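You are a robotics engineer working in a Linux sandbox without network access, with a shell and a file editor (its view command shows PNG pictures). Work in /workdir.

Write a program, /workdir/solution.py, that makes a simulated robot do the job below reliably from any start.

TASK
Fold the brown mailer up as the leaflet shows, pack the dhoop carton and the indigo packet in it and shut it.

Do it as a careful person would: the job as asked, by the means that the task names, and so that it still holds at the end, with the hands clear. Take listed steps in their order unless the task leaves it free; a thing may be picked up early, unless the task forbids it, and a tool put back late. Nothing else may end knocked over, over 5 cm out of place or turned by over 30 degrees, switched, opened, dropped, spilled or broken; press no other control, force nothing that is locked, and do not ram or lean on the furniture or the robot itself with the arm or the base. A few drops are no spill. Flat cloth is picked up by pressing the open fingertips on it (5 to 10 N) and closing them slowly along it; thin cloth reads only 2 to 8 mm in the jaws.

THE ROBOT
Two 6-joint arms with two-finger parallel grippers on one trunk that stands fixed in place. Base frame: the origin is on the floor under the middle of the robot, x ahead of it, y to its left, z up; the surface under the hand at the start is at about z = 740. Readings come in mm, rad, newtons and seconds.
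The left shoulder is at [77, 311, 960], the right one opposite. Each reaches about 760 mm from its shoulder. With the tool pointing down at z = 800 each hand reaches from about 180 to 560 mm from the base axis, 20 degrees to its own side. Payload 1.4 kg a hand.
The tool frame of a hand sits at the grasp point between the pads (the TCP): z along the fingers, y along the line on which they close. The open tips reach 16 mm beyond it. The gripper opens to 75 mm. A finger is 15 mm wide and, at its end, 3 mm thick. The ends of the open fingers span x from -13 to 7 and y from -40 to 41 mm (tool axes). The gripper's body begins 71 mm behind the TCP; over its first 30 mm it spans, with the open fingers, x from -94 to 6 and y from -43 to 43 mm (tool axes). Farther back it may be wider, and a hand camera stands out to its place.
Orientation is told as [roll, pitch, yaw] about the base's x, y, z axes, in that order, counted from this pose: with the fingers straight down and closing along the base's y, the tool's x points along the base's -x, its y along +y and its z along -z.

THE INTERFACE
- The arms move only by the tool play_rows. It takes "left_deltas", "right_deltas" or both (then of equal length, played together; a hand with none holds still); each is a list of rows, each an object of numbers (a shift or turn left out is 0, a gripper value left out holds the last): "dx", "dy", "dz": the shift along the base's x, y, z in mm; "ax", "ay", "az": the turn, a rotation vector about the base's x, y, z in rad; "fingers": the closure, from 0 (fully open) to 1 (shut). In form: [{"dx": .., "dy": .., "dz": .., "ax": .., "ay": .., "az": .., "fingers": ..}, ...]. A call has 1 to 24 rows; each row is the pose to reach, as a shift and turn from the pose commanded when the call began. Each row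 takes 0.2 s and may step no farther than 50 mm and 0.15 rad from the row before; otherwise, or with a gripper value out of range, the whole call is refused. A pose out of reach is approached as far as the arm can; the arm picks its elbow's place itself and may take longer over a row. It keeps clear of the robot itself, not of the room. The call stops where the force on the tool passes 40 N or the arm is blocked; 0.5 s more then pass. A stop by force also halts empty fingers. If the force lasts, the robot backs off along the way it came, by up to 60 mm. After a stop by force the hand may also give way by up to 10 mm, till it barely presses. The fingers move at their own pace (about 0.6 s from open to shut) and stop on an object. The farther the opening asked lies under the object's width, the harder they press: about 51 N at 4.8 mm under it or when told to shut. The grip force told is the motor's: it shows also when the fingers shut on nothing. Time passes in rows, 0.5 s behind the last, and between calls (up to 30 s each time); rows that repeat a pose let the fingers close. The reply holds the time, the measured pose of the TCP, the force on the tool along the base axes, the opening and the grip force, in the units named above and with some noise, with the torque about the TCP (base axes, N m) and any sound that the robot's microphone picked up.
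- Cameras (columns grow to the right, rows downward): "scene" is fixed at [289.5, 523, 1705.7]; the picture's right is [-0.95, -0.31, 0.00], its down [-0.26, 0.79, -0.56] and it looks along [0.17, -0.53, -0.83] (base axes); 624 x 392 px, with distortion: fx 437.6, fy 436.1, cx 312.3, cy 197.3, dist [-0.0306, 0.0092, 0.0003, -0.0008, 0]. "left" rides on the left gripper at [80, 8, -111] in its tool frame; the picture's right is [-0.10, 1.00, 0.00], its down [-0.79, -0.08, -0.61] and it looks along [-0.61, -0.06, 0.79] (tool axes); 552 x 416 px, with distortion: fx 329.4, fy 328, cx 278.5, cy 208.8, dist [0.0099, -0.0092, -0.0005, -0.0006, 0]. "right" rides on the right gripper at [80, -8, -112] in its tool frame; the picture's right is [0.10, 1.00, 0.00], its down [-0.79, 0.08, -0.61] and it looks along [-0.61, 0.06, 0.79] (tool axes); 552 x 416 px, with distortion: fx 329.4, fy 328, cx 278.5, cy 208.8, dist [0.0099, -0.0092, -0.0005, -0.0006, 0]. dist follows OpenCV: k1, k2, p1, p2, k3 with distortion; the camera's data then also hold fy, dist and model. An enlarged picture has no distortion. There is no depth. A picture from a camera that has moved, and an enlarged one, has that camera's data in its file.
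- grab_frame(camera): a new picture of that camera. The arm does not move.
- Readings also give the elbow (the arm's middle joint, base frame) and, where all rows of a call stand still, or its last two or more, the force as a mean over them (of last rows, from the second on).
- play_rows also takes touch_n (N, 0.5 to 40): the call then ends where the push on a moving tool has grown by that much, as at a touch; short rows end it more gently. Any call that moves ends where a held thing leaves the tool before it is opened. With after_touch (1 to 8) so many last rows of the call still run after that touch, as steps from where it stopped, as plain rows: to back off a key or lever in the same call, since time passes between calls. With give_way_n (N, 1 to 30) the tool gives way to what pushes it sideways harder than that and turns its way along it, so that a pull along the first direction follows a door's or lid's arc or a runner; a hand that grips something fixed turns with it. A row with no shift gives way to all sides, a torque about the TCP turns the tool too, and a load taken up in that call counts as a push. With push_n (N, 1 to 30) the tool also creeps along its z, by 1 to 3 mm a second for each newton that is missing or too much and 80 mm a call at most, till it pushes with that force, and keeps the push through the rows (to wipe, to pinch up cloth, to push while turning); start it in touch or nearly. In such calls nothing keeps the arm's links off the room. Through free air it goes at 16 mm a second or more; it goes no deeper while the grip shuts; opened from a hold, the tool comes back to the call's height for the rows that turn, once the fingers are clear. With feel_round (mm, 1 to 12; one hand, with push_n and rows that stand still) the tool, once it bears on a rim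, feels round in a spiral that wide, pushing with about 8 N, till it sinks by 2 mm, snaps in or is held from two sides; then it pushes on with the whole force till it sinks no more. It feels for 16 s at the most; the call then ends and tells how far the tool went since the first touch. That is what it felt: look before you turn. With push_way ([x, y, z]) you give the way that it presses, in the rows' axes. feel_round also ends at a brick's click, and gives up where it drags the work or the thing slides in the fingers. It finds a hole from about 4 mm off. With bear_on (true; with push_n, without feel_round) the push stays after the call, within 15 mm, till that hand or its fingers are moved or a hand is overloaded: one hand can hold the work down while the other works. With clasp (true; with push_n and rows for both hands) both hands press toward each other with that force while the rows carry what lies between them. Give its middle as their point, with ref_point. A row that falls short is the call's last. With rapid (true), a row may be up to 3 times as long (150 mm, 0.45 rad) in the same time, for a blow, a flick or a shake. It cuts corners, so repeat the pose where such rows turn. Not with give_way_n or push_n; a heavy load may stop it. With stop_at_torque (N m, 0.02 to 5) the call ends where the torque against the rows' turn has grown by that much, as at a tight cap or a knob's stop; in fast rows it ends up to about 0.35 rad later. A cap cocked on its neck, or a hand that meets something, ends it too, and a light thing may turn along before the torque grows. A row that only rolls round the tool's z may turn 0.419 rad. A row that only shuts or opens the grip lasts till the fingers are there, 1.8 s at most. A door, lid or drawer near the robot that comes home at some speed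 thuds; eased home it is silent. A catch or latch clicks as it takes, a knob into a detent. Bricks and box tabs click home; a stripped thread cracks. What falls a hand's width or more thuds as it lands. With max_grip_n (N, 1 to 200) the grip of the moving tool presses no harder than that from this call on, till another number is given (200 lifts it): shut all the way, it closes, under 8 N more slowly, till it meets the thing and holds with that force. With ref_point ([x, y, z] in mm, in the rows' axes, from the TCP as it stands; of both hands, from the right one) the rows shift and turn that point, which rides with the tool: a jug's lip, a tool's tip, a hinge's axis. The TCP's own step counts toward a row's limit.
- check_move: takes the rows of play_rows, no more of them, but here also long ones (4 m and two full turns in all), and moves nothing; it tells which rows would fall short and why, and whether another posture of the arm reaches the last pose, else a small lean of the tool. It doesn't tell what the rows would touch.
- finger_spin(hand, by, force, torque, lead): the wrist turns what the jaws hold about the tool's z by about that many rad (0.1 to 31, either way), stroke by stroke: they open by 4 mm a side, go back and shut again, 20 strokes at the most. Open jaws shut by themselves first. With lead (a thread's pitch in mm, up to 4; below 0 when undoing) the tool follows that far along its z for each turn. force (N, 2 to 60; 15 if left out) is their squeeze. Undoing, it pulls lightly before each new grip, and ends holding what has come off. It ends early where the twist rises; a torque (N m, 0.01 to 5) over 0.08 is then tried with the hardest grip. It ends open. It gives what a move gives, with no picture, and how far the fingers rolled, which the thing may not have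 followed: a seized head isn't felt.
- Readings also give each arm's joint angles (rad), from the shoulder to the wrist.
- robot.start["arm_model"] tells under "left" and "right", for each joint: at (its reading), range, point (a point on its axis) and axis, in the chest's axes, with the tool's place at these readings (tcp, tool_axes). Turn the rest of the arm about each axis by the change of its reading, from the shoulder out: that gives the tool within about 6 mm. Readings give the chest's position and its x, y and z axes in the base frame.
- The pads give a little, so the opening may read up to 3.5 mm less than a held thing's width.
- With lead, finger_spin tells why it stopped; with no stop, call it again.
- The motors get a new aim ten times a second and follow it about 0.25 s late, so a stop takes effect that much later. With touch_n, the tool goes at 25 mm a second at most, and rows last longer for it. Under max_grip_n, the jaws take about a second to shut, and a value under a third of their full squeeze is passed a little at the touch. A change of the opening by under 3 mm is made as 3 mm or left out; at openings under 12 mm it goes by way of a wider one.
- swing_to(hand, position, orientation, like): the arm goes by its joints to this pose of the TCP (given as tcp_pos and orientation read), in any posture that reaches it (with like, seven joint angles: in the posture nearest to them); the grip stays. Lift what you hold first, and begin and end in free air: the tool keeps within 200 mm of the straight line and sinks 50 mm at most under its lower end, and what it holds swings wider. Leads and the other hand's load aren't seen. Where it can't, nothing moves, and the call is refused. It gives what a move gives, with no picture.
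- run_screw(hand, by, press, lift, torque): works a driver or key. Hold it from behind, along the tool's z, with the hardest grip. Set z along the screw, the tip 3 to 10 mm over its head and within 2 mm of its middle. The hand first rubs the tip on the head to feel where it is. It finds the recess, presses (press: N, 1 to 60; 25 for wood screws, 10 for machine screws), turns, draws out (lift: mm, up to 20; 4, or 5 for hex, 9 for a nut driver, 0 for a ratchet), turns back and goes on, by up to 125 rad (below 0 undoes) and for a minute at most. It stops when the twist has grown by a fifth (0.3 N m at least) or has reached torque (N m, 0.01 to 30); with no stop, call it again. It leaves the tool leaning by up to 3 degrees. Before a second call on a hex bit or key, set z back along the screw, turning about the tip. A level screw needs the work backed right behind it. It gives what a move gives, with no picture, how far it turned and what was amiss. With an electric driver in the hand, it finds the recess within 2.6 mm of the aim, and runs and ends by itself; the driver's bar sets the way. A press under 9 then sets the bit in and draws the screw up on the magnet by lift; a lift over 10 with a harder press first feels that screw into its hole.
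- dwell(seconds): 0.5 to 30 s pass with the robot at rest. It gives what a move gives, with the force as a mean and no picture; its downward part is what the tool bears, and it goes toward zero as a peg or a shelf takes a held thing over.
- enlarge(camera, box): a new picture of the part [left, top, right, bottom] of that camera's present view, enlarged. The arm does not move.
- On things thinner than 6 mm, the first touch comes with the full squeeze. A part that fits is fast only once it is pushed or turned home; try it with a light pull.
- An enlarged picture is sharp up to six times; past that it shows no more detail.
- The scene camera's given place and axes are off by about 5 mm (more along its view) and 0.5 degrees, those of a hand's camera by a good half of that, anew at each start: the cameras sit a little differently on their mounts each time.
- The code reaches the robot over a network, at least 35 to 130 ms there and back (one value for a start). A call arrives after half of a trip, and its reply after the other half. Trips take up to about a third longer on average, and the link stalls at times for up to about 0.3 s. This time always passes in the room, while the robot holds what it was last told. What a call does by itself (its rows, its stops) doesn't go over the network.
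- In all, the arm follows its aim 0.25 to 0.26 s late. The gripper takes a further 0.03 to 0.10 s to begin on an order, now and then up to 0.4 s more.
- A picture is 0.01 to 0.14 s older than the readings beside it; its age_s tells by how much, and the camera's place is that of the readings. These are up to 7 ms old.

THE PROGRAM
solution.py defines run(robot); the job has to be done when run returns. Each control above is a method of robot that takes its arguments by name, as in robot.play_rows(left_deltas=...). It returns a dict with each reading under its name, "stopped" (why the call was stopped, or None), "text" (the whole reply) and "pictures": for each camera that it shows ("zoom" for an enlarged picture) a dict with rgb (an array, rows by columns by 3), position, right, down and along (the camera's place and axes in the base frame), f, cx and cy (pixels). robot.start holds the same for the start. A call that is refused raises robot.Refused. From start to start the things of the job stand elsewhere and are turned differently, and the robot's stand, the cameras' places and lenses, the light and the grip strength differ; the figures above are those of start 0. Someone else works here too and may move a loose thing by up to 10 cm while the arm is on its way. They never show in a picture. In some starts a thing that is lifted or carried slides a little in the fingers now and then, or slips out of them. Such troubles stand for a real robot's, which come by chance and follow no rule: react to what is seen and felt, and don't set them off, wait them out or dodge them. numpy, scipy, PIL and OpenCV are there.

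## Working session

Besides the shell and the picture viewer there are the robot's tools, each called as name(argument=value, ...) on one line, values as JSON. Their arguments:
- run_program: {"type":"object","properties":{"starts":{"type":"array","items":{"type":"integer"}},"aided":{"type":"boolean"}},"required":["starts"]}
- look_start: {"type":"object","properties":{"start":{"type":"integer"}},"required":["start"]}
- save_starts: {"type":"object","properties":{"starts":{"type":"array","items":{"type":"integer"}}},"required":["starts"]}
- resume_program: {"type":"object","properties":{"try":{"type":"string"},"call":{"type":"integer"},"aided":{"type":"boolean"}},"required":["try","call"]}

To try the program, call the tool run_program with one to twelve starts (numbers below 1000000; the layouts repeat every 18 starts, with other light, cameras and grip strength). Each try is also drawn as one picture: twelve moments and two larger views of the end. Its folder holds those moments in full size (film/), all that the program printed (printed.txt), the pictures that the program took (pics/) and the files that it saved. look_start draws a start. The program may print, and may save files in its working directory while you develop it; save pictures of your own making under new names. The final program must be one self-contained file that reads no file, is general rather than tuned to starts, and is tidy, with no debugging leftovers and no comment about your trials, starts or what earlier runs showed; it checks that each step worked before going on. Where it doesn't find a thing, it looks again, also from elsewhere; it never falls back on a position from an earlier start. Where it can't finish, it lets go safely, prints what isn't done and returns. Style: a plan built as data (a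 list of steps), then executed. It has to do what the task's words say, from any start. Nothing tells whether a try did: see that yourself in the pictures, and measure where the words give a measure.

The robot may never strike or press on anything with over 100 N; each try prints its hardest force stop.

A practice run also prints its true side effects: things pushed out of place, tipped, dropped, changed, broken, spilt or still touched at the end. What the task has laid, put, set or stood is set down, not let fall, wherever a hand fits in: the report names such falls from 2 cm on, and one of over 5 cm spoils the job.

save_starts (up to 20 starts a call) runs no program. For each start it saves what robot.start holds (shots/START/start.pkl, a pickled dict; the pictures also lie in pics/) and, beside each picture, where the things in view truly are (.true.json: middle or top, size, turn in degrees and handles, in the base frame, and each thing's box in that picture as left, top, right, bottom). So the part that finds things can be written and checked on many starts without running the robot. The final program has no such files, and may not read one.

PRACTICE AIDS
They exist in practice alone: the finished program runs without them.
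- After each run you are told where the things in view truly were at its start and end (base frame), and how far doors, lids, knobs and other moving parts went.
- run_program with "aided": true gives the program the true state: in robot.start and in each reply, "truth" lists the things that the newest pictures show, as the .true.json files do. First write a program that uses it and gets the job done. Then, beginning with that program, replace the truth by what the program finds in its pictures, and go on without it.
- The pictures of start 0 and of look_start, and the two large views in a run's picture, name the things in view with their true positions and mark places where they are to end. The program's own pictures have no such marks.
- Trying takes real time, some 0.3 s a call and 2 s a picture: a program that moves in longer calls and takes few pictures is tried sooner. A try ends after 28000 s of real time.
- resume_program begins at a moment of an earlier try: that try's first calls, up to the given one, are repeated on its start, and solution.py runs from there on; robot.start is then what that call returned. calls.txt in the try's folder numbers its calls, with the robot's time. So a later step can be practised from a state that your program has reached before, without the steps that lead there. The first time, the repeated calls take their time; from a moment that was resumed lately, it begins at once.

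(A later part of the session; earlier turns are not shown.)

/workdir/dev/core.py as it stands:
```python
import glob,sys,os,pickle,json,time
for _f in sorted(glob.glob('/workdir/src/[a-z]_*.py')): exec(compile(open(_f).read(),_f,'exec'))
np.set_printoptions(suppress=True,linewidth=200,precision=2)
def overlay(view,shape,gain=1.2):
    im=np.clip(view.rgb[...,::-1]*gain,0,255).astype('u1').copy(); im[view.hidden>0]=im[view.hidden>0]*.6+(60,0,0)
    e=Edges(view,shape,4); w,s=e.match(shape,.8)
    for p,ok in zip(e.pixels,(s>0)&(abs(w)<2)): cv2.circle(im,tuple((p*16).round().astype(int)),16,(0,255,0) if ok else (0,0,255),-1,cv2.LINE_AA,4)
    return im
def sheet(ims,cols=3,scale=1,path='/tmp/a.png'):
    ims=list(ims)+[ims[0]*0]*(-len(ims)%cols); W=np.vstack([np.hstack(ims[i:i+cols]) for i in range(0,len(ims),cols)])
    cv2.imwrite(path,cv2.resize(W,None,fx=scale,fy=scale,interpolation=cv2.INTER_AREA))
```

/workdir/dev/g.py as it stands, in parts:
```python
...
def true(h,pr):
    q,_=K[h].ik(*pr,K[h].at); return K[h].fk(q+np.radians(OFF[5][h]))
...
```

```bash
cd /workdir && ls runs/050_start5 runs/050_start5/pics | head -30; python3 - <<'E'
import json
t=json.load(open('shots/0/pics/000_scene.true.json'))
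for x in t['things'][:5]: print(x)
print([x['name'] for x in t['things']])
print({k:v for k,v in json.load(open('shots/0/pics/000_left.json')).items()})
import pickle
s=pickle.load(open('shots/0/start.pkl','rb')); print(s.keys()); print(s['pictures']['left'].keys()); print(s['arm_model']['left'])
E
cat runs/050_start5/log.txt | cut -c1-260 | tail -32; cat /tmp/t4.py; cat dev/e1.py
```

```text
runs/050_start5:
calls.txt
film
film.png
log.txt
pics
printed.txt
solution.py
state.pkl

runs/050_start5/pics:
351_scene.json
351_scene.png
352_scene.json
352_scene.png
354_scene.json
354_scene.png
356_right.json
356_right.png
357_scene.json
357_scene.png
359_scene.json
359_scene.png
361_scene.json
361_scene.png
363_scene.json
363_scene.png
365_scene.json
365_scene.png
367_scene.json
{'name': 'brown mailer', 'centre': [413.0, -31.0, 741.0], 'size': [186.0, 113.0, 3.0], 'yaw': -110.0, 'tilt': 0, 'foot_top_z': [740.0, 743.0], 'box': [292, 192, 372, 265]}
{'name': 'dhoop carton', 'centre': [397.0, 266.0, 749.0], 'size': [95.0, 45.0, 18.0], 'yaw': -153.0, 'tilt': 0, 'foot_top_z': [740.0, 758.0], 'box': [278, 323, 325, 353]}
{'name': 'brown mailer inside', 'top': [417.0, -32.0, 743.0], 'size': [142.0, 86.0], 'yaw': -110.0}
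{'name': 'indigo packet', 'centre': [637.0, -256.0, 751.0], 'size': [70.0, 50.0, 22.0], 'yaw': -96.0, 'tilt': 0, 'foot_top_z': [740.0, 762.0], 'box': [268, 127, 294, 153]}
{'name': 'brown mailer right inner wall', 'centre': [345.0, -216.0, 741.0], 'handles': [[337.0, -239.0, 741.0]], 'moves': 'turns', 'axis': [-0.94, 0.34, 0.0], 'pivot': [356.0, -186.0, 741.0], 'now': 0.0, 'shut_open': [90.0, 0.0], 'box': [354, 162, 398, 195]}
['brown mailer', 'dhoop carton', 'brown mailer inside', 'indigo packet', 'brown mailer right inner wall', 'brown mailer right wall top', 'yellow t-shirt', 'brown mailer left front ear', 'brown mailer left inner wall', 'brown mailer right outer wall', 'brown mailer right back ear']
{'position': [189.0, 467.1, 1061.8], 'right': [0.0929, 0.9955, 0.0149], 'down': [0.7907, -0.0828, 0.6065], 'along': [0.6051, -0.0446, -0.7949], 'f': 329.4, 'cx': 278.5, 'cy': 208.8, 'fy': 328.0, 'dist': [0.0099, -0.0092, -0.0005, -0.0006, 0], 'model': 'radial', 'age_s': 0.036}
dict_keys(['stopped', 'text', 'clock', 'left_tcp_pos', 'left_orientation', 'left_ft_force', 'left_wrist_torque', 'left_width', 'left_grip_force', 'left_joint angles', 'left_elbow', 'right_tcp_pos', 'right_orientation', 'right_ft_force', 'right_wrist_torque', 'right_width', 'right_grip_force', 'right_joint angles', 'right_elbow', 'chest position', 'chest axes', 'pictures', 'arm_model'])
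dict_keys(['position', 'right', 'down', 'along', 'f', 'cx', 'cy', 'fy', 'dist', 'model', 'age_s', 'rgb'])
{'at': [-0.55624, 0.10751, 0.0, 1.83015, 1.20114, 1.58703, -0.55048], 'range': [[-2.58309, 3.01942], [-1.53589, 2.05949], [0.0, 0.0], [0.03491, 3.05433], [-1.53589, 1.53589], [0.03491, 3.10669], [-2.05949, 2.05949]], 'point': [[60.0, 300.0, -40.9], [77.0, 310.5, 0.0], [77.0, 310.5, 0.0], [101.1, 325.5, 262.5], [313.6, 457.6, 230.6], [347.3, 478.6, 156.7], [313.5, 458.3, 121.3]], 'axis': [[0.0, 0.0, -1.0], [-0.528, 0.8492, 0.0], [0.0, 0.0, 0.0], [-0.528, 0.8492, 0.0], [-0.528, 0.8492, 0.0], [0.8492, 0.528, 0.0028], [0.0062, -0.0153, 0.9999]], 'slides': [False, False, False, False, False, False, False], 'tcp': [268.7, 460.0, -9.4], 'tool_axes': [[-1.0, -0.0059, 0.0061], [-0.0058, 0.9999, 0.0154], [-0.0062, 0.0153, -0.9999]]}
== shut
pinch [-1.2, 11.4, 0.0]
30 l [30, 55, 106] e [2, -2, 12] F [1, 0, 3] w4 r [-19, -129, 246] e [1, 1, -4] F [1, -1, 0] w0 box [1.0, -14.0, 5.0] -88.0 2 F=90 B=91 L=27 T=9 lbe=90 lw=172 lo=90 lt=82 li=98 rw=103 rt=90 ri=90
at l [30, 55, 106] e [2, -2, 12] F [0, 1, 2] w4 r [-14, -24, 205] e [4, 0, 1] F [4, 0, 3] w0 box [1.0, -14.0, 4.0] -88.0 2 F=90 B=91 L=27 T=12 lw=172 lo=90 lt=82 li=98 rbe=90 rw=103 rt=90 ri=90
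s l [-37, -24, 187] e [-12, -2, -13] F [-2, 0, 0] w4 r [-43, -28, 174] e [27, 11, 17] F [6, 4, 4] w0 box [1.0, -13.0, 2.0] -89.0 0 F=90 B=91 L=28 T=55 lw=172 lo=90 lt=82 li=98 rw=103 ro=90 rt=90 ri=90
s l [-42, -28, 149] e [8, 5, -9] F [2, 1, 0] w4 r [-36, -31, 142] e [7, 10, 13] F [0, 0, 3] w0 box [0.0, -14.0, 2.0] -89.0 0 F=90 B=91 L=28 T=92 lw=172 lo=90 lt=82 li=98 rw=103 ro=90 rt=90 ri=90
s l [-25, -27, 131] e [20, 7, 3] F [3, 0, 0] w4 r [-19, -32, 130] e [-12, 5, -2] F [-4, 2, 3] w0 box [4.0, -15.0, 2.0] -87.0 0 F=90 B=91 L=28 T=114 lw=172 lo=90 lt=82 li=98 rw=103 ro=90 rt=90 ri=90
s l [-40, -26, 105] e [22, 7, 12] F [4, 0, 1] w4 r [-32, -27, 111] e [-9, 5, -3] F [-2, 0, 2] w0 box [7.0, -15.0, 4.0] -86.0 1 F=90 B=91 L=48 T=111 lw=172 lo=90 lt=82 li=98 rw=103 ro=90 rt=90 ri=90
s l [-49, -24, 81] e [24, 9, 16] F [4, -1, 3] w4 r [-43, -25, 88] e [-12, 4, -8] F [-3, 1, 1] w0 box [7.0, -14.0, 5.0] -87.0 2 F=90 B=91 L=65 T=105 lw=172 lo=90 lt=82 li=98 rw=103 ro=90 rt=90 ri=90
in l [-49, -24, 81] e [24, 9, 16] F [4, -1, 3] w4 r [-43, -25, 88] e [-12, 4, -8] F [-3, 1, 1] w0 box [7.0, -14.0, 5.0] -87.0 2 F=90 B=91 L=65 T=105 lw=172 lo=90 lt=82 li=98 rfe=90 rw=103 ro=90 rt=90 ri=90
== home
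top l [14, 55, 84] e [5, -1, 14] F [-1, 0, 3] w4 r [-17, -21, 115] e [16, 9, 17] F [1, 0, 2] w0 box [6.0, -13.0, 4.0] -87.0 2 F=89 B=91 L=65 T=105 lw=172 lo=90 lt=82 li=98 rfe=90 rw=103 ro=90 rt=90 ri=90
out l [-1, 218, 151] e [-1, -2, 1] F [-2, -1, 0] w15 r [-19, -22, 113] e [15, 8, 16] F [1, 0, 3] w0 box [2.0, -11.0, 3.0] -87.0 2 F=89 L=63 T=105 lw=103 lo=90 lt=82 li=98 rfe=90 rw=103 ro=90 rt=90 ri=90
p r [-31, -27, 91] e [11, 6, 11] F [0, -1, 2] w0 box [2.0, -11.0, 2.0] -87.0 1 F=89 L=79 T=99 lw=103 lo=90 lt=82 li=98 rfe=90 rw=103 ro=90 rt=90 ri=90
p r [-39, -29, 76] e [10, 7, 11] F [0, 0, 5] w0 box [1.0, -11.0, 8.0] -87.0 6 F=89 L=88 T=92 lw=103 lo=90 lt=82 li=98 rfe=90 rw=103 ro=90 rt=90 ri=90
p r [-41, -30, 69] e [13, 10, 17] F [1, 0, 7] w0 box [1.0, -11.0, 8.0] -87.0 6 F=89 L=91 T=88 lw=103 lo=90 lt=82 li=98 rfe=90 rw=103 ro=90 rt=90 ri=90
p r [-41, -31, 68] e [32, 23, 36] F [-3, -3, 15] w0 box [1.0, -11.0, 8.0] -87.0 6 F=89 L=92 T=88 lw=103 lo=90 lt=82 li=98 rfe=90 rw=103 ro=90 rt=90 ri=90
p r [-44, -34, 64] e [70, 51, 60] F [-3, -2, 24] w0 box [1.0, -11.0, 8.0] -87.0 6 F=89 L=92 T=88 lw=103 lo=90 lt=82 li=98 rfe=90 rw=103 ro=90 rt=90 ri=90
off l [-1, 219, 151] e [-1, -1, 1] F [-1, -1, 0] w15 r [-37, -27, 143] e [-2, -2, -5] F [0, 0, -2] w0 box [1.0, -11.0, 8.0] -87.0 6 F=89 B=91 L=92 T=88 lw=103 lo=90 lt=82 li=98 rfe=90 rw=103 ro=90 rt=90 ri=90
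later l [-1, 219, 151] e [-1, -1, 1] F [-1, -1, 0] w15 r [-37, -27, 143] e [-2, -2, -5] F [0, 0, -2] w0 box [1.0, -11.0, 8.0] -87.0 6 F=89 B=91 L=92 T=88 lw=103 lo=90 lt=82 li=98 rfe=90 rw=103 ro=90 rt=90 ri=90
== end
exec(open('/workdir/dev/core.py').read())
ims=[]
for s in range(18):
    st=pickle.load(open(f'shots/{s}/start.pkl','rb'))
    class R_: start=st
    H=Hands(R_)
    for side,item in (('left',DHOOP),('right',INDIGO)):
        pic=st['pictures'][side]; tool=H.arms[side].tool; mount=np.linalg.inv(tool)@camera_pose(pic)
        v=View(pic,camera_pose(pic),[apply(tool,p) for p in hand_parts(75)])
        if s<4: print(mount[:3,3],np.degrees(rotation_vector(mount[:3,:3])))
        T={t['name']:t for t in json.load(open(f'shots/{s}/pics/000_{side}.true.json'))['things']}
        t0=time.time(); p=find_in_view(v,item,TABLE)
        im=v.rgb[...,::-1].clip(0,255).astype('u1').copy()
        if p is not None:
            cv2.polylines(im,[cv2.convexHull(v.project(item.corners(p))[0].round().astype('i'))],True,(0,255,0))
        t=T.get(item.name)
        if t or p is not None: print(s,item.name,t and t['box'],t and (t['centre'][:2],t['yaw']),None if p is None else (p[:2,3],np.degrees(np.arctan2(p[1,0],p[0,0])).round()),round(time.time()-t0,2)); ims.append(im)
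sheet(ims,5,.6)
def run(robot):
    b=Bot(robot); D=[]; rng=np.random.default_rng(1)
    c=np.array(b.truth['brown mailer']['centre'])
    for h,sg in (('left',1),('right',-1)):
        home=b.cmd[h]; n=0
        while n<16:
            R=Rz(rng.uniform(-25,25))@Rx(rng.uniform(-40,40))@Ry(rng.uniform(-35,35))@Rz(-sg*rng.uniform(-30,130))@R0
            look=R@A(-.61,0,.79)
            if look[2]>-0.6: continue
            cam=c+A(rng.uniform(-30,60),rng.uniform(-60,60),0)-(R@A(-.45,0,.89))*rng.uniform(220,330)
            p=cam-R@A(80,0,-111)
            body=p+R@A(-94,0,-71)
            if p[2]<800 or body[2]<830 or p[0]>480 or body[0]>540 or cam[0]<200: continue
            q,e=b.kin[h].ik(p,R,b.q(h))
            if e>0.1 or (np.minimum(q-b.kin[h].rng[:,0],b.kin[h].rng[:,1]-q)<0.15).any(): continue
            up=b.cmd[h][0].copy(); up[2]=max(up[2],p[2],880); 
            b.go(**{h:[(p,R,0)]},hold=3)
            pic=b.grab(h); n+=1
            D.append(dict(h=h,q=b.q(h),read=b.read(h),cmd=b.cmd[h],pic=pic,f=b.force(h)))
        b.go(**{h:[(home[0],home[1])]})
    pickle.dump(dict(D=D,truth=b.truth,model=robot.start['arm_model'],scene=robot.start['pictures']['scene']),open('cal.pkl','wb'))
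```

```bash
cd /workdir && ls runs/050_start5/film; cat runs/050_start5/printed.txt | tail -5; python3 - <<'E'
import json
for s in range(18):
    T={}
    for c in('scene','left','right'):
        for t in json.load(open(f'shots/{s}/pics/000_{c}.true.json'))['things']: T[t['name']]=t
    m=T['brown mailer']
    print(s,'box',m['centre'][:2],m['yaw']+90,[(n[:14],*map(int,t['centre'][:2]),*map(int,t.get('size',[])),int(t.get('yaw',0))) for n,t in T.items() if not n.startswith('brown') and 'centre' in t])
E
```

```text
00_366s.png
01_406s.png
02_441s.png
03_445s.png
04_449s.png
05_453s.png
06_456s.png
07_468s.png
08_471s.png
09_474s.png
10_481s.png
11_502s.png
0 box [413.0, -31.0] -20.0 [('dhoop carton', 397, 266, 95, 45, 18, -153), ('indigo packet', 637, -256, 70, 50, 22, -96), ('yellow t-shirt', 494, -860, 0)]
1 box [332.0, 98.0] -13.0 [('dhoop carton', 603, 239, 95, 45, 18, 90), ('indigo packet', 561, -287, 70, 50, 22, -27), ('yellow t-shirt', 444, -760, 0)]
2 box [345.0, 46.0] 7.0 [('dhoop carton', 416, 356, 95, 45, 18, -131), ('indigo packet', 522, -187, 70, 50, 22, -137)]
3 box [452.0, 93.0] 24.0 [('dhoop carton', 499, 363, 95, 45, 18, -39), ('indigo packet', 536, -344, 70, 50, 22, -102)]
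4 box [353.0, 71.0] -19.0 [('dhoop carton', 475, 373, 95, 45, 18, -53), ('indigo packet', 353, -294, 70, 50, 22, -130)]
5 box [393.0, 37.0] 6.0 [('dhoop carton', 391, 367, 95, 45, 18, 173), ('indigo packet', 427, -303, 70, 50, 22, -109)]
6 box [378.0, -69.0] -27.0 [('dhoop carton', 303, 172, 95, 45, 18, 167), ('indigo packet', 615, -457, 70, 50, 22, -168)]
7 box [373.0, -28.0] -2.0 [('dhoop carton', 501, 294, 95, 45, 18, 176), ('indigo packet', 449, -332, 70, 50, 22, 78)]
8 box [393.0, 162.0] 24.0 [('dhoop carton', 454, 437, 95, 45, 18, -128), ('indigo packet', 619, -247, 70, 50, 22, -129), ('yellow t-shirt', 494, -710, 0)]
9 box [350.0, 30.0] -19.0 [('dhoop carton', 233, 365, 95, 45, 18, 153), ('indigo packet', 222, -254, 70, 50, 22, 40)]
10 box [333.0, -95.0] -30.0 [('dhoop carton', 526, 168, 95, 45, 18, -130), ('indigo packet', 453, -432, 70, 50, 22, 76), ('yellow t-shirt', 444, -910, 0)]
11 box [275.0, -99.0] 15.0 [('dhoop carton', 391, 204, 95, 45, 18, -109), ('indigo packet', 533, -332, 70, 50, 22, 0)]
12 box [395.0, 157.0] 31.0 [('dhoop carton', 453, 440, 95, 45, 18, -148), ('indigo packet', 617, -163, 70, 50, 22, -72), ('yellow t-shirt', 444, -760, 0)]
13 box [398.0, 63.0] 11.0 [('dhoop carton', 610, 297, 95, 45, 18, -57), ('indigo packet', 539, -246, 70, 50, 22, -125)]
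14 box [315.0, 0.0] 21.0 [('dhoop carton', 534, 259, 95, 45, 18, -6), ('indigo packet', 491, -297, 70, 50, 22, -77), ('yellow t-shirt', 444, -810, 0)]
15 box [327.0, 25.0] 25.0 [('dhoop carton', 307, 367, 95, 45, 18, 95), ('indigo packet', 535, -221, 70, 50, 22, -108), ('yellow t-shirt', 445, -760, 0)]
16 box [361.0, -9.0] 31.0 [('dhoop carton', 348, 294, 95, 45, 18, -9), ('indigo packet', 407, -253, 70, 50, 22, -74)]
17 box [380.0, 66.0] -31.0 [('dhoop carton', 471, 373, 95, 45, 18, -153), ('indigo packet', 461, -221, 70, 50, 22, 45), ('yellow t-shirt', 494, -760, 0)]
```

View /workdir/runs/050_start5/film.png

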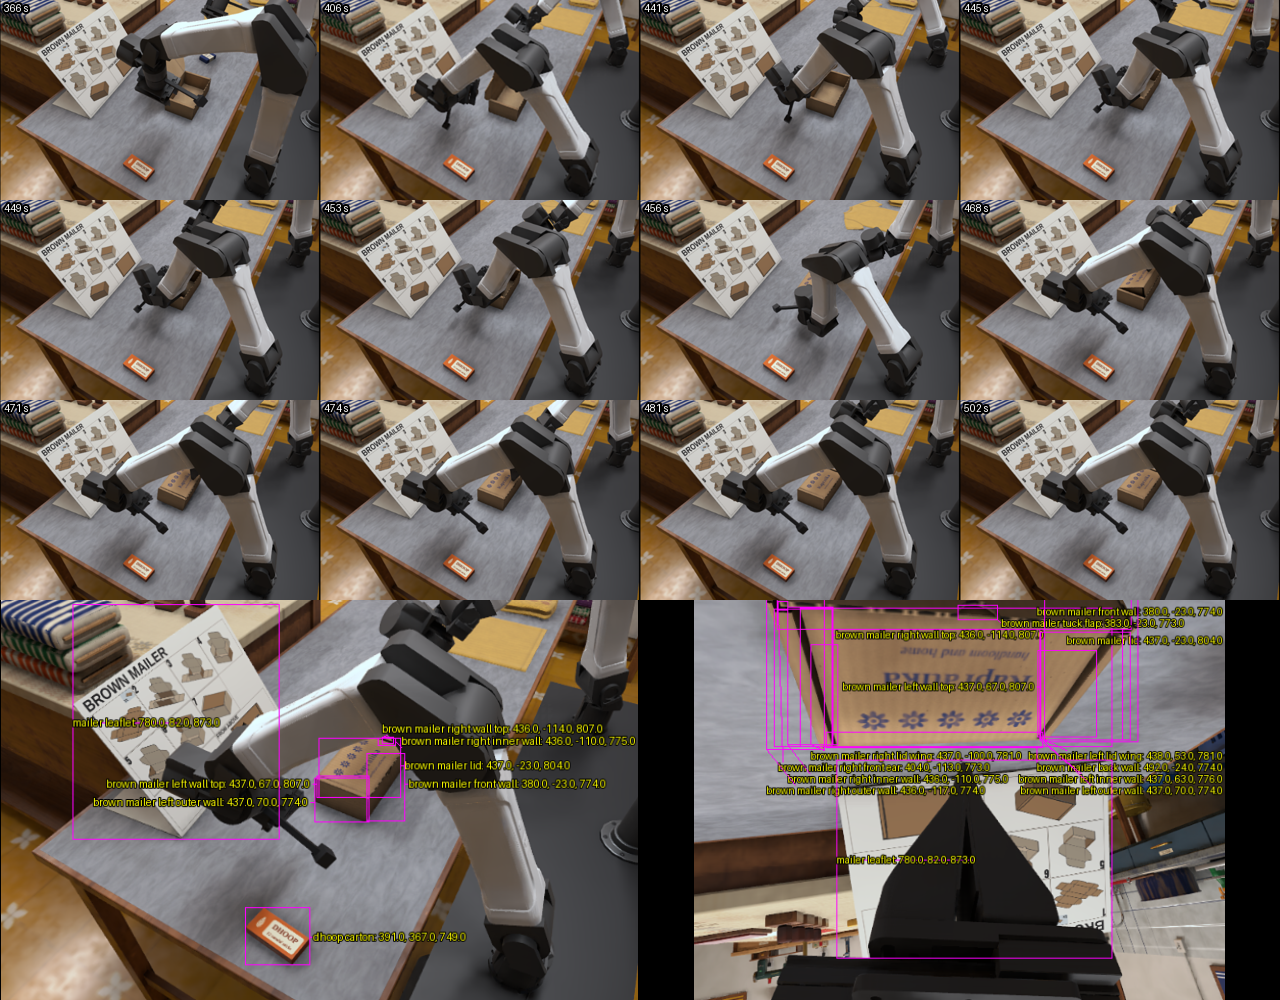

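```bash
cd /workdir && for r in 032 033 034 044 047 048; do echo "#$r"; sed -E 's/ [lr] \[[^]]*\] e \[[^]]*\] F \[[^]]*\]//g' runs/${r}_*/log.txt | cut -c1-150 | awk 'NR%2==0 || /==|rel|held|hold|left.:/' ; done | head -130
```

```text
#032
== clasp
clasped w75 w75 box [-0.3, -3.0, 2.0] -84.0 0 
off w75 w75 box [-4.4, -3.6, 2.0] -84.0 0 li=28 rt=-1 ri=22
held w2 w2 box [0.0, 0.0, 2.0] -84.0 0 lo=1 lt=9 li=58 rt=7 ri=59
{'left': array([ -2., 177.,  40.]), 'right': array([  -2., -185.,   40.])}
== pitch
45 w2 w2 box [18.0, -2.0, 45.0] -92.0 47 lbe=1 lo=3 lt=8 li=56 rbe=1 rw=1 ro=2 rt=7 ri=60
== front
at front w52 w2 box [9.0, -3.0, 43.0] -88.0 46 F=-1 B=45 lfe=-1 lt=1 li=34 rbe=1 rw=1 rt=6 ri=59
141 w2 w2 box [23.0, -2.0, 5.0] -93.0 2 F=139 B=29 lfe=-5 lbe=1 lo=-2 lt=1 li=34 rbe=1 rw=1 ro=2 rt=4 ri=62
rel w37 w2 box [13.0, 0.0, 2.0] -90.0 0 F=83 lfe=-1 lbe=1 li=33 rfe=-1 rbe=1 rw=1 rt=4 ri=62
== back
at wing w71 w2 box [30.0, 7.0, 36.0] -91.0 37 B=28 lbe=1 rfe=-1 rbe=1 rt=3 ri=62
== over
140 w2 w41 box [44.0, 2.0, 6.0] -93.0 2 B=94 L=-10 lbe=1 lw=2 lo=2 rfe=-1 rt=1 ri=35
rel w75 w41 box [16.0, 6.0, 1.0] -91.0 0 li=33 rfe=-1 rt=1 ri=35
== end
#033
== over
120 w2 w41 box [39.0, 5.0, 2.0] -91.0 0 F=82 B=116 L=7 lfe=-1 lbe=1 li=33 rt=1 ri=35
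105 w2 w41 box [41.0, 5.0, 1.0] -90.0 0 F=82 B=141 L=-35 lfe=-1 lbe=-9 lo=1 li=33 rt=1 ri=35
rel w75 w41 box [47.0, 3.0, 1.0] -88.0 0 L=-36 lfe=-1 lbe=-8 li=33 rfe=-1 rbe=-8 rt=1 ri=35
== end
#034
== earsL
at be w30 w2 box [0.0, 0.0, 2.0] -88.0 0 B=68 lfe=-1 lbe=-8 lw=-2 li=33 rfe=-1 rbe=-8 rt=1 ri=47
rel w30 w2 box [2.0, -0.1, 2.0] -88.0 0 B=80 lfe=-1 lbe=86 lw=-2 li=33 rfe=-1 rbe=-8 rt=2 ri=47
rel w34 w2 box [2.0, -0.1, 2.0] -88.0 0 lfe=87 lbe=86 lw=-2 li=33 rfe=-1 rbe=-8 rw=1 rt=2 ri=47
== earsR
at be w2 w28 box [0.0, 0.0, 2.0] -88.0 0 B=75 lfe=87 lbe=86 lt=2 li=47 rfe=-1 rbe=-6 rt=1 ri=35
rel w2 w30 box [-0.0, -1.0, 2.0] -88.0 0 F=83 lfe=87 lbe=86 lt=2 li=47 rfe=-1 rbe=87 rt=1 ri=35
rel w2 w34 box [-2.0, -0.9, 2.0] -88.0 0 lfe=87 lbe=86 lw=-2 lt=2 li=47 rfe=86 rbe=87 rt=1 ri=35
== outer
outer w2 w2 box [-3.1, -1.9, 2.0] -88.0 1 lfe=88 lbe=87 lw=-2 lo=80 lt=-4 li=11 rfe=88 rbe=88 ro=84 rt=-4 ri=8
rel w53 w53 box [-2.1, -1.9, 1.0] -88.0 0 lfe=87 lbe=86 lw=-1 lo=44 lt=1 li=30 rfe=86 rbe=87 ro=46 rt=1 ri=27
== end
#044
== pressR
in w26 box [0.0, 0.0, 2.0] -88.0 0 F=83 B=80 lfe=86 lbe=86 lt=2 li=47 rfe=86 rbe=87 rt=1 ri=35
2.7 9.5
pressed w3 box [1.0, -0.0, 2.0] -88.0 0 F=85 B=81 lfe=86 lbe=86 lt=3 li=47 rfe=83 rbe=83 rt=1 ri=35
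firm w2 box [0.0, 0.0, 2.0] -88.0 0 F=87 B=83 lfe=86 lbe=86 lt=3 li=47 rfe=83 rbe=83 rt=1 ri=35
== riseL
outer w2 box [-0.1, -2.0, 2.0] -88.0 0 F=87 B=83 lfe=88 lbe=87 lw=-1 lo=79 lt=1 li=28 rfe=86 rbe=85 rt=1 ri=35
rel w53 box [-0.1, -2.0, 2.0] -88.0 0 F=87 B=83 lfe=87 lw=-1 lo=39 lt=1 li=34 rfe=86 rbe=86 rt=1 ri=35
== rollL
(12, 60, 10) w53 box [-0.1, -2.0, 1.0] -88.0 0 F=87 B=83 lfe=92 lbe=91 lw=-1 lo=90 lt=14 li=49 rfe=88 rbe=88 rt=1 ri=35
(40, 55, 10) w53 box [-0.1, -2.0, 1.0] -88.0 0 F=87 B=83 lfe=90 lbe=90 lw=-1 lo=90 lt=63 li=53 rfe=88 rbe=88 rt=1 ri=35
(85, 45, 10) w53 box [-0.1, -2.0, 1.0] -88.0 0 F=87 B=83 lfe=89 lbe=89 lw=-1 lo=88 lt=82 li=65 rfe=88 rbe=88 rt=1 ri=35
(65, 55, 34) w40 box [-0.0, -1.0, 1.0] -88.0 0 F=87 B=83 lfe=89 lbe=89 lw=-1 lo=86 lt=71 li=57 rfe=88 rbe=88 rt=1 ri=35
(88, 70, 42) w25 box [-0.1, -3.0, 1.0] -89.0 0 F=87 B=83 lfe=89 lbe=89 lw=-1 lo=89 lt=84 li=75 rfe=90 rbe=90 rt=1 ri=35
shut w16 box [-0.1, -3.0, 1.0] -89.0 0 F=87 B=83 lfe=89 lw=-1 lo=89 lt=80 li=89 rfe=90 rbe=90 rt=1 ri=35
open w41 box [-0.1, -3.0, 1.0] -89.0 0 F=87 B=83 lfe=89 lw=-1 lo=88 lt=77 li=78 rfe=90 rbe=90 rt=1 ri=35
== end
#047
== rollL
o90 w53 box [0.0, 0.0, 2.0] -88.0 0 F=87 B=83 lfe=90 lbe=89 lo=89 lt=1 li=34 rfe=87 rbe=87 rt=1 ri=35
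(20, 60, 10) w53 box [-0.0, -1.0, 1.0] -88.0 0 F=87 B=83 lfe=95 lbe=92 lo=91 lt=20 li=53 rfe=88 rbe=88 rt=1 ri=35
(65, 50, 10) w53 box [-0.0, -1.0, 1.0] -88.0 0 F=87 B=83 lfe=89 lbe=89 lo=88 lt=78 li=66 rfe=88 rbe=88 rt=1 ri=35
r30 w50 box [-0.0, -1.0, 1.0] -88.0 0 F=87 B=83 lfe=88 lbe=87 lo=78 lt=62 li=48 rfe=88 rbe=88 rt=1 ri=35
(80, 60, 38) w32 box [-0.1, -2.0, 1.0] -88.0 0 F=87 B=83 lfe=89 lbe=89 lo=88 lt=83 li=62 rfe=88 rbe=88 rt=1 ri=35
STOP stopped in row 2 (left hand): the held thing left the tool; the commanded pose is now the measured one
shut w8 box [0.0, 1.0, 3.0] -88.0 1 F=87 B=83 lfe=90 lbe=90 lo=90 lt=75 li=105 rfe=88 rbe=87 rt=1 ri=35
== seatL
13 w13 box [0.0, 0.0, 3.0] -88.0 0 F=87 B=83 lfe=90 lbe=90 lo=90 lt=75 li=104 rfe=88 rbe=87 rt=1 ri=35
palm w13 box [2.0, -1.1, 2.0] -89.0 0 F=87 B=83 lfe=90 lbe=90 lo=90 lt=75 li=104 rfe=88 rbe=88 rt=1 ri=35
  >> heard: click, click
palm w13 box [2.0, -1.1, 2.0] -89.0 0 F=87 B=83 lfe=90 lbe=90 lo=90 lt=83 li=96 rfe=88 rbe=88 rt=1 ri=35
open w22 box [2.0, -0.1, 2.0] -90.0 0 F=87 B=83 lfe=90 lbe=90 lo=90 lt=86 li=93 rfe=87 rbe=88 rt=1 ri=35
== end
#048
== seatL
13 w13 box [0.0, 0.0, 3.0] -88.0 0 F=87 B=83 lfe=90 lbe=90 lo=90 lt=75 li=104 rfe=88 rbe=87 rt=1 ri=35
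palm w13 box [2.0, -1.1, 2.0] -89.0 0 F=87 B=83 L=-40 lfe=90 lw=-1 lo=90 lt=76 li=104 rfe=88 rbe=88 rt=1 ri=35
  >> heard: click, click
palm w13 box [2.0, -1.1, 2.0] -89.0 0 F=87 B=83 L=-40 lfe=90 lw=-1 lo=90 lt=83 li=96 rfe=88 rbe=88 rt=1 ri=35
== riseR
outer w2 box [0.2, 7.0, 3.0] -88.0 1 F=88 B=87 L=-40 lfe=90 lw=-1 lo=90 lt=83 li=97 rfe=87 rbe=87 ro=71 rt=3 ri=35
rel w53 box [-0.8, 6.0, 3.0] -88.0 1 F=88 B=87 L=-40 lfe=90 lw=-1 lo=90 lt=83 li=97 rfe=86 rbe=87 ro=36 rt=1 ri=36
== rollR
(12, 60, 10) w53 box [1.0, 1.0, 2.0] -89.0 1 F=88 B=87 L=-40 lfe=90 lw=-1 lo=90 lt=83 li=97 rfe=90 rbe=90 ro=90 rt=13 ri=50
(40, 55, 10) w53 box [1.1, 2.0, 2.0] -89.0 1 F=88 B=87 L=-40 lfe=90 lw=-1 lo=90 lt=83 li=97 rfe=89 rbe=89 ro=86 rt=72 ri=60
(85, 45, 10) w53 box [1.0, 1.0, 2.0] -89.0 1 F=88 B=87 L=-40 lfe=90 lw=-1 lo=90 lt=83 li=97 rfe=89 rbe=89 ro=88 rt=77 ri=71
(65, 55, 34) w40 box [1.0, -0.0, 2.0] -88.0 1 F=88 B=88 L=-40 lfe=90 lw=-1 lo=90 lt=83 li=97 rfe=89 rbe=89 ro=85 rt=68 ri=62
(88, 70, 42) w24 box [1.0, -0.0, 2.0] -88.0 1 F=88 B=88 L=-40 lfe=90 lw=-1 lo=90 lt=83 li=98 rfe=89 rbe=89 ro=89 rt=84 ri=78
STOP stopped in row 2 (right hand): the held thing left the tool; the commanded pose is now the measured one
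(90, 83, 44) w17 box [1.0, 1.0, 2.0] -88.0 1 F=88 B=88 L=-40 lfe=90 lw=-1 lo=90 lt=83 li=97 rfe=90 rbe=90 ro=90 rt=70 ri=106
== seatR
tilted w13 box [1.0, -0.0, 3.0] -88.0 1 F=88 B=88 L=-40 lfe=90 lw=-1 lo=90 lt=82 li=98 rfe=90 ro=90 rt=75 ri=104
  >> heard: click, click
palm w13 box [1.0, -0.0, 3.0] -87.0 1 F=89 B=89 L=-40 lfe=90 lw=-1 lo=90 lt=82 li=98 rfe=90 ro=90 rt=90 ri=90
off w13 box [-0.0, -1.0, 3.0] -88.0 1 F=89 B=89 L=-40 lfe=90 lw=-1 lo=90 lt=82 li=98 rfe=90 ro=90 rt=90 ri=89
== clear
clear w38 w38 box [0.0, 0.0, 1.0] -88.0 0 L=-40 lbe=90 lw=-1 lo=90 lt=82 li=98 rfe=90 rbe=90 ro=90 rt=90 ri=89
== end
```

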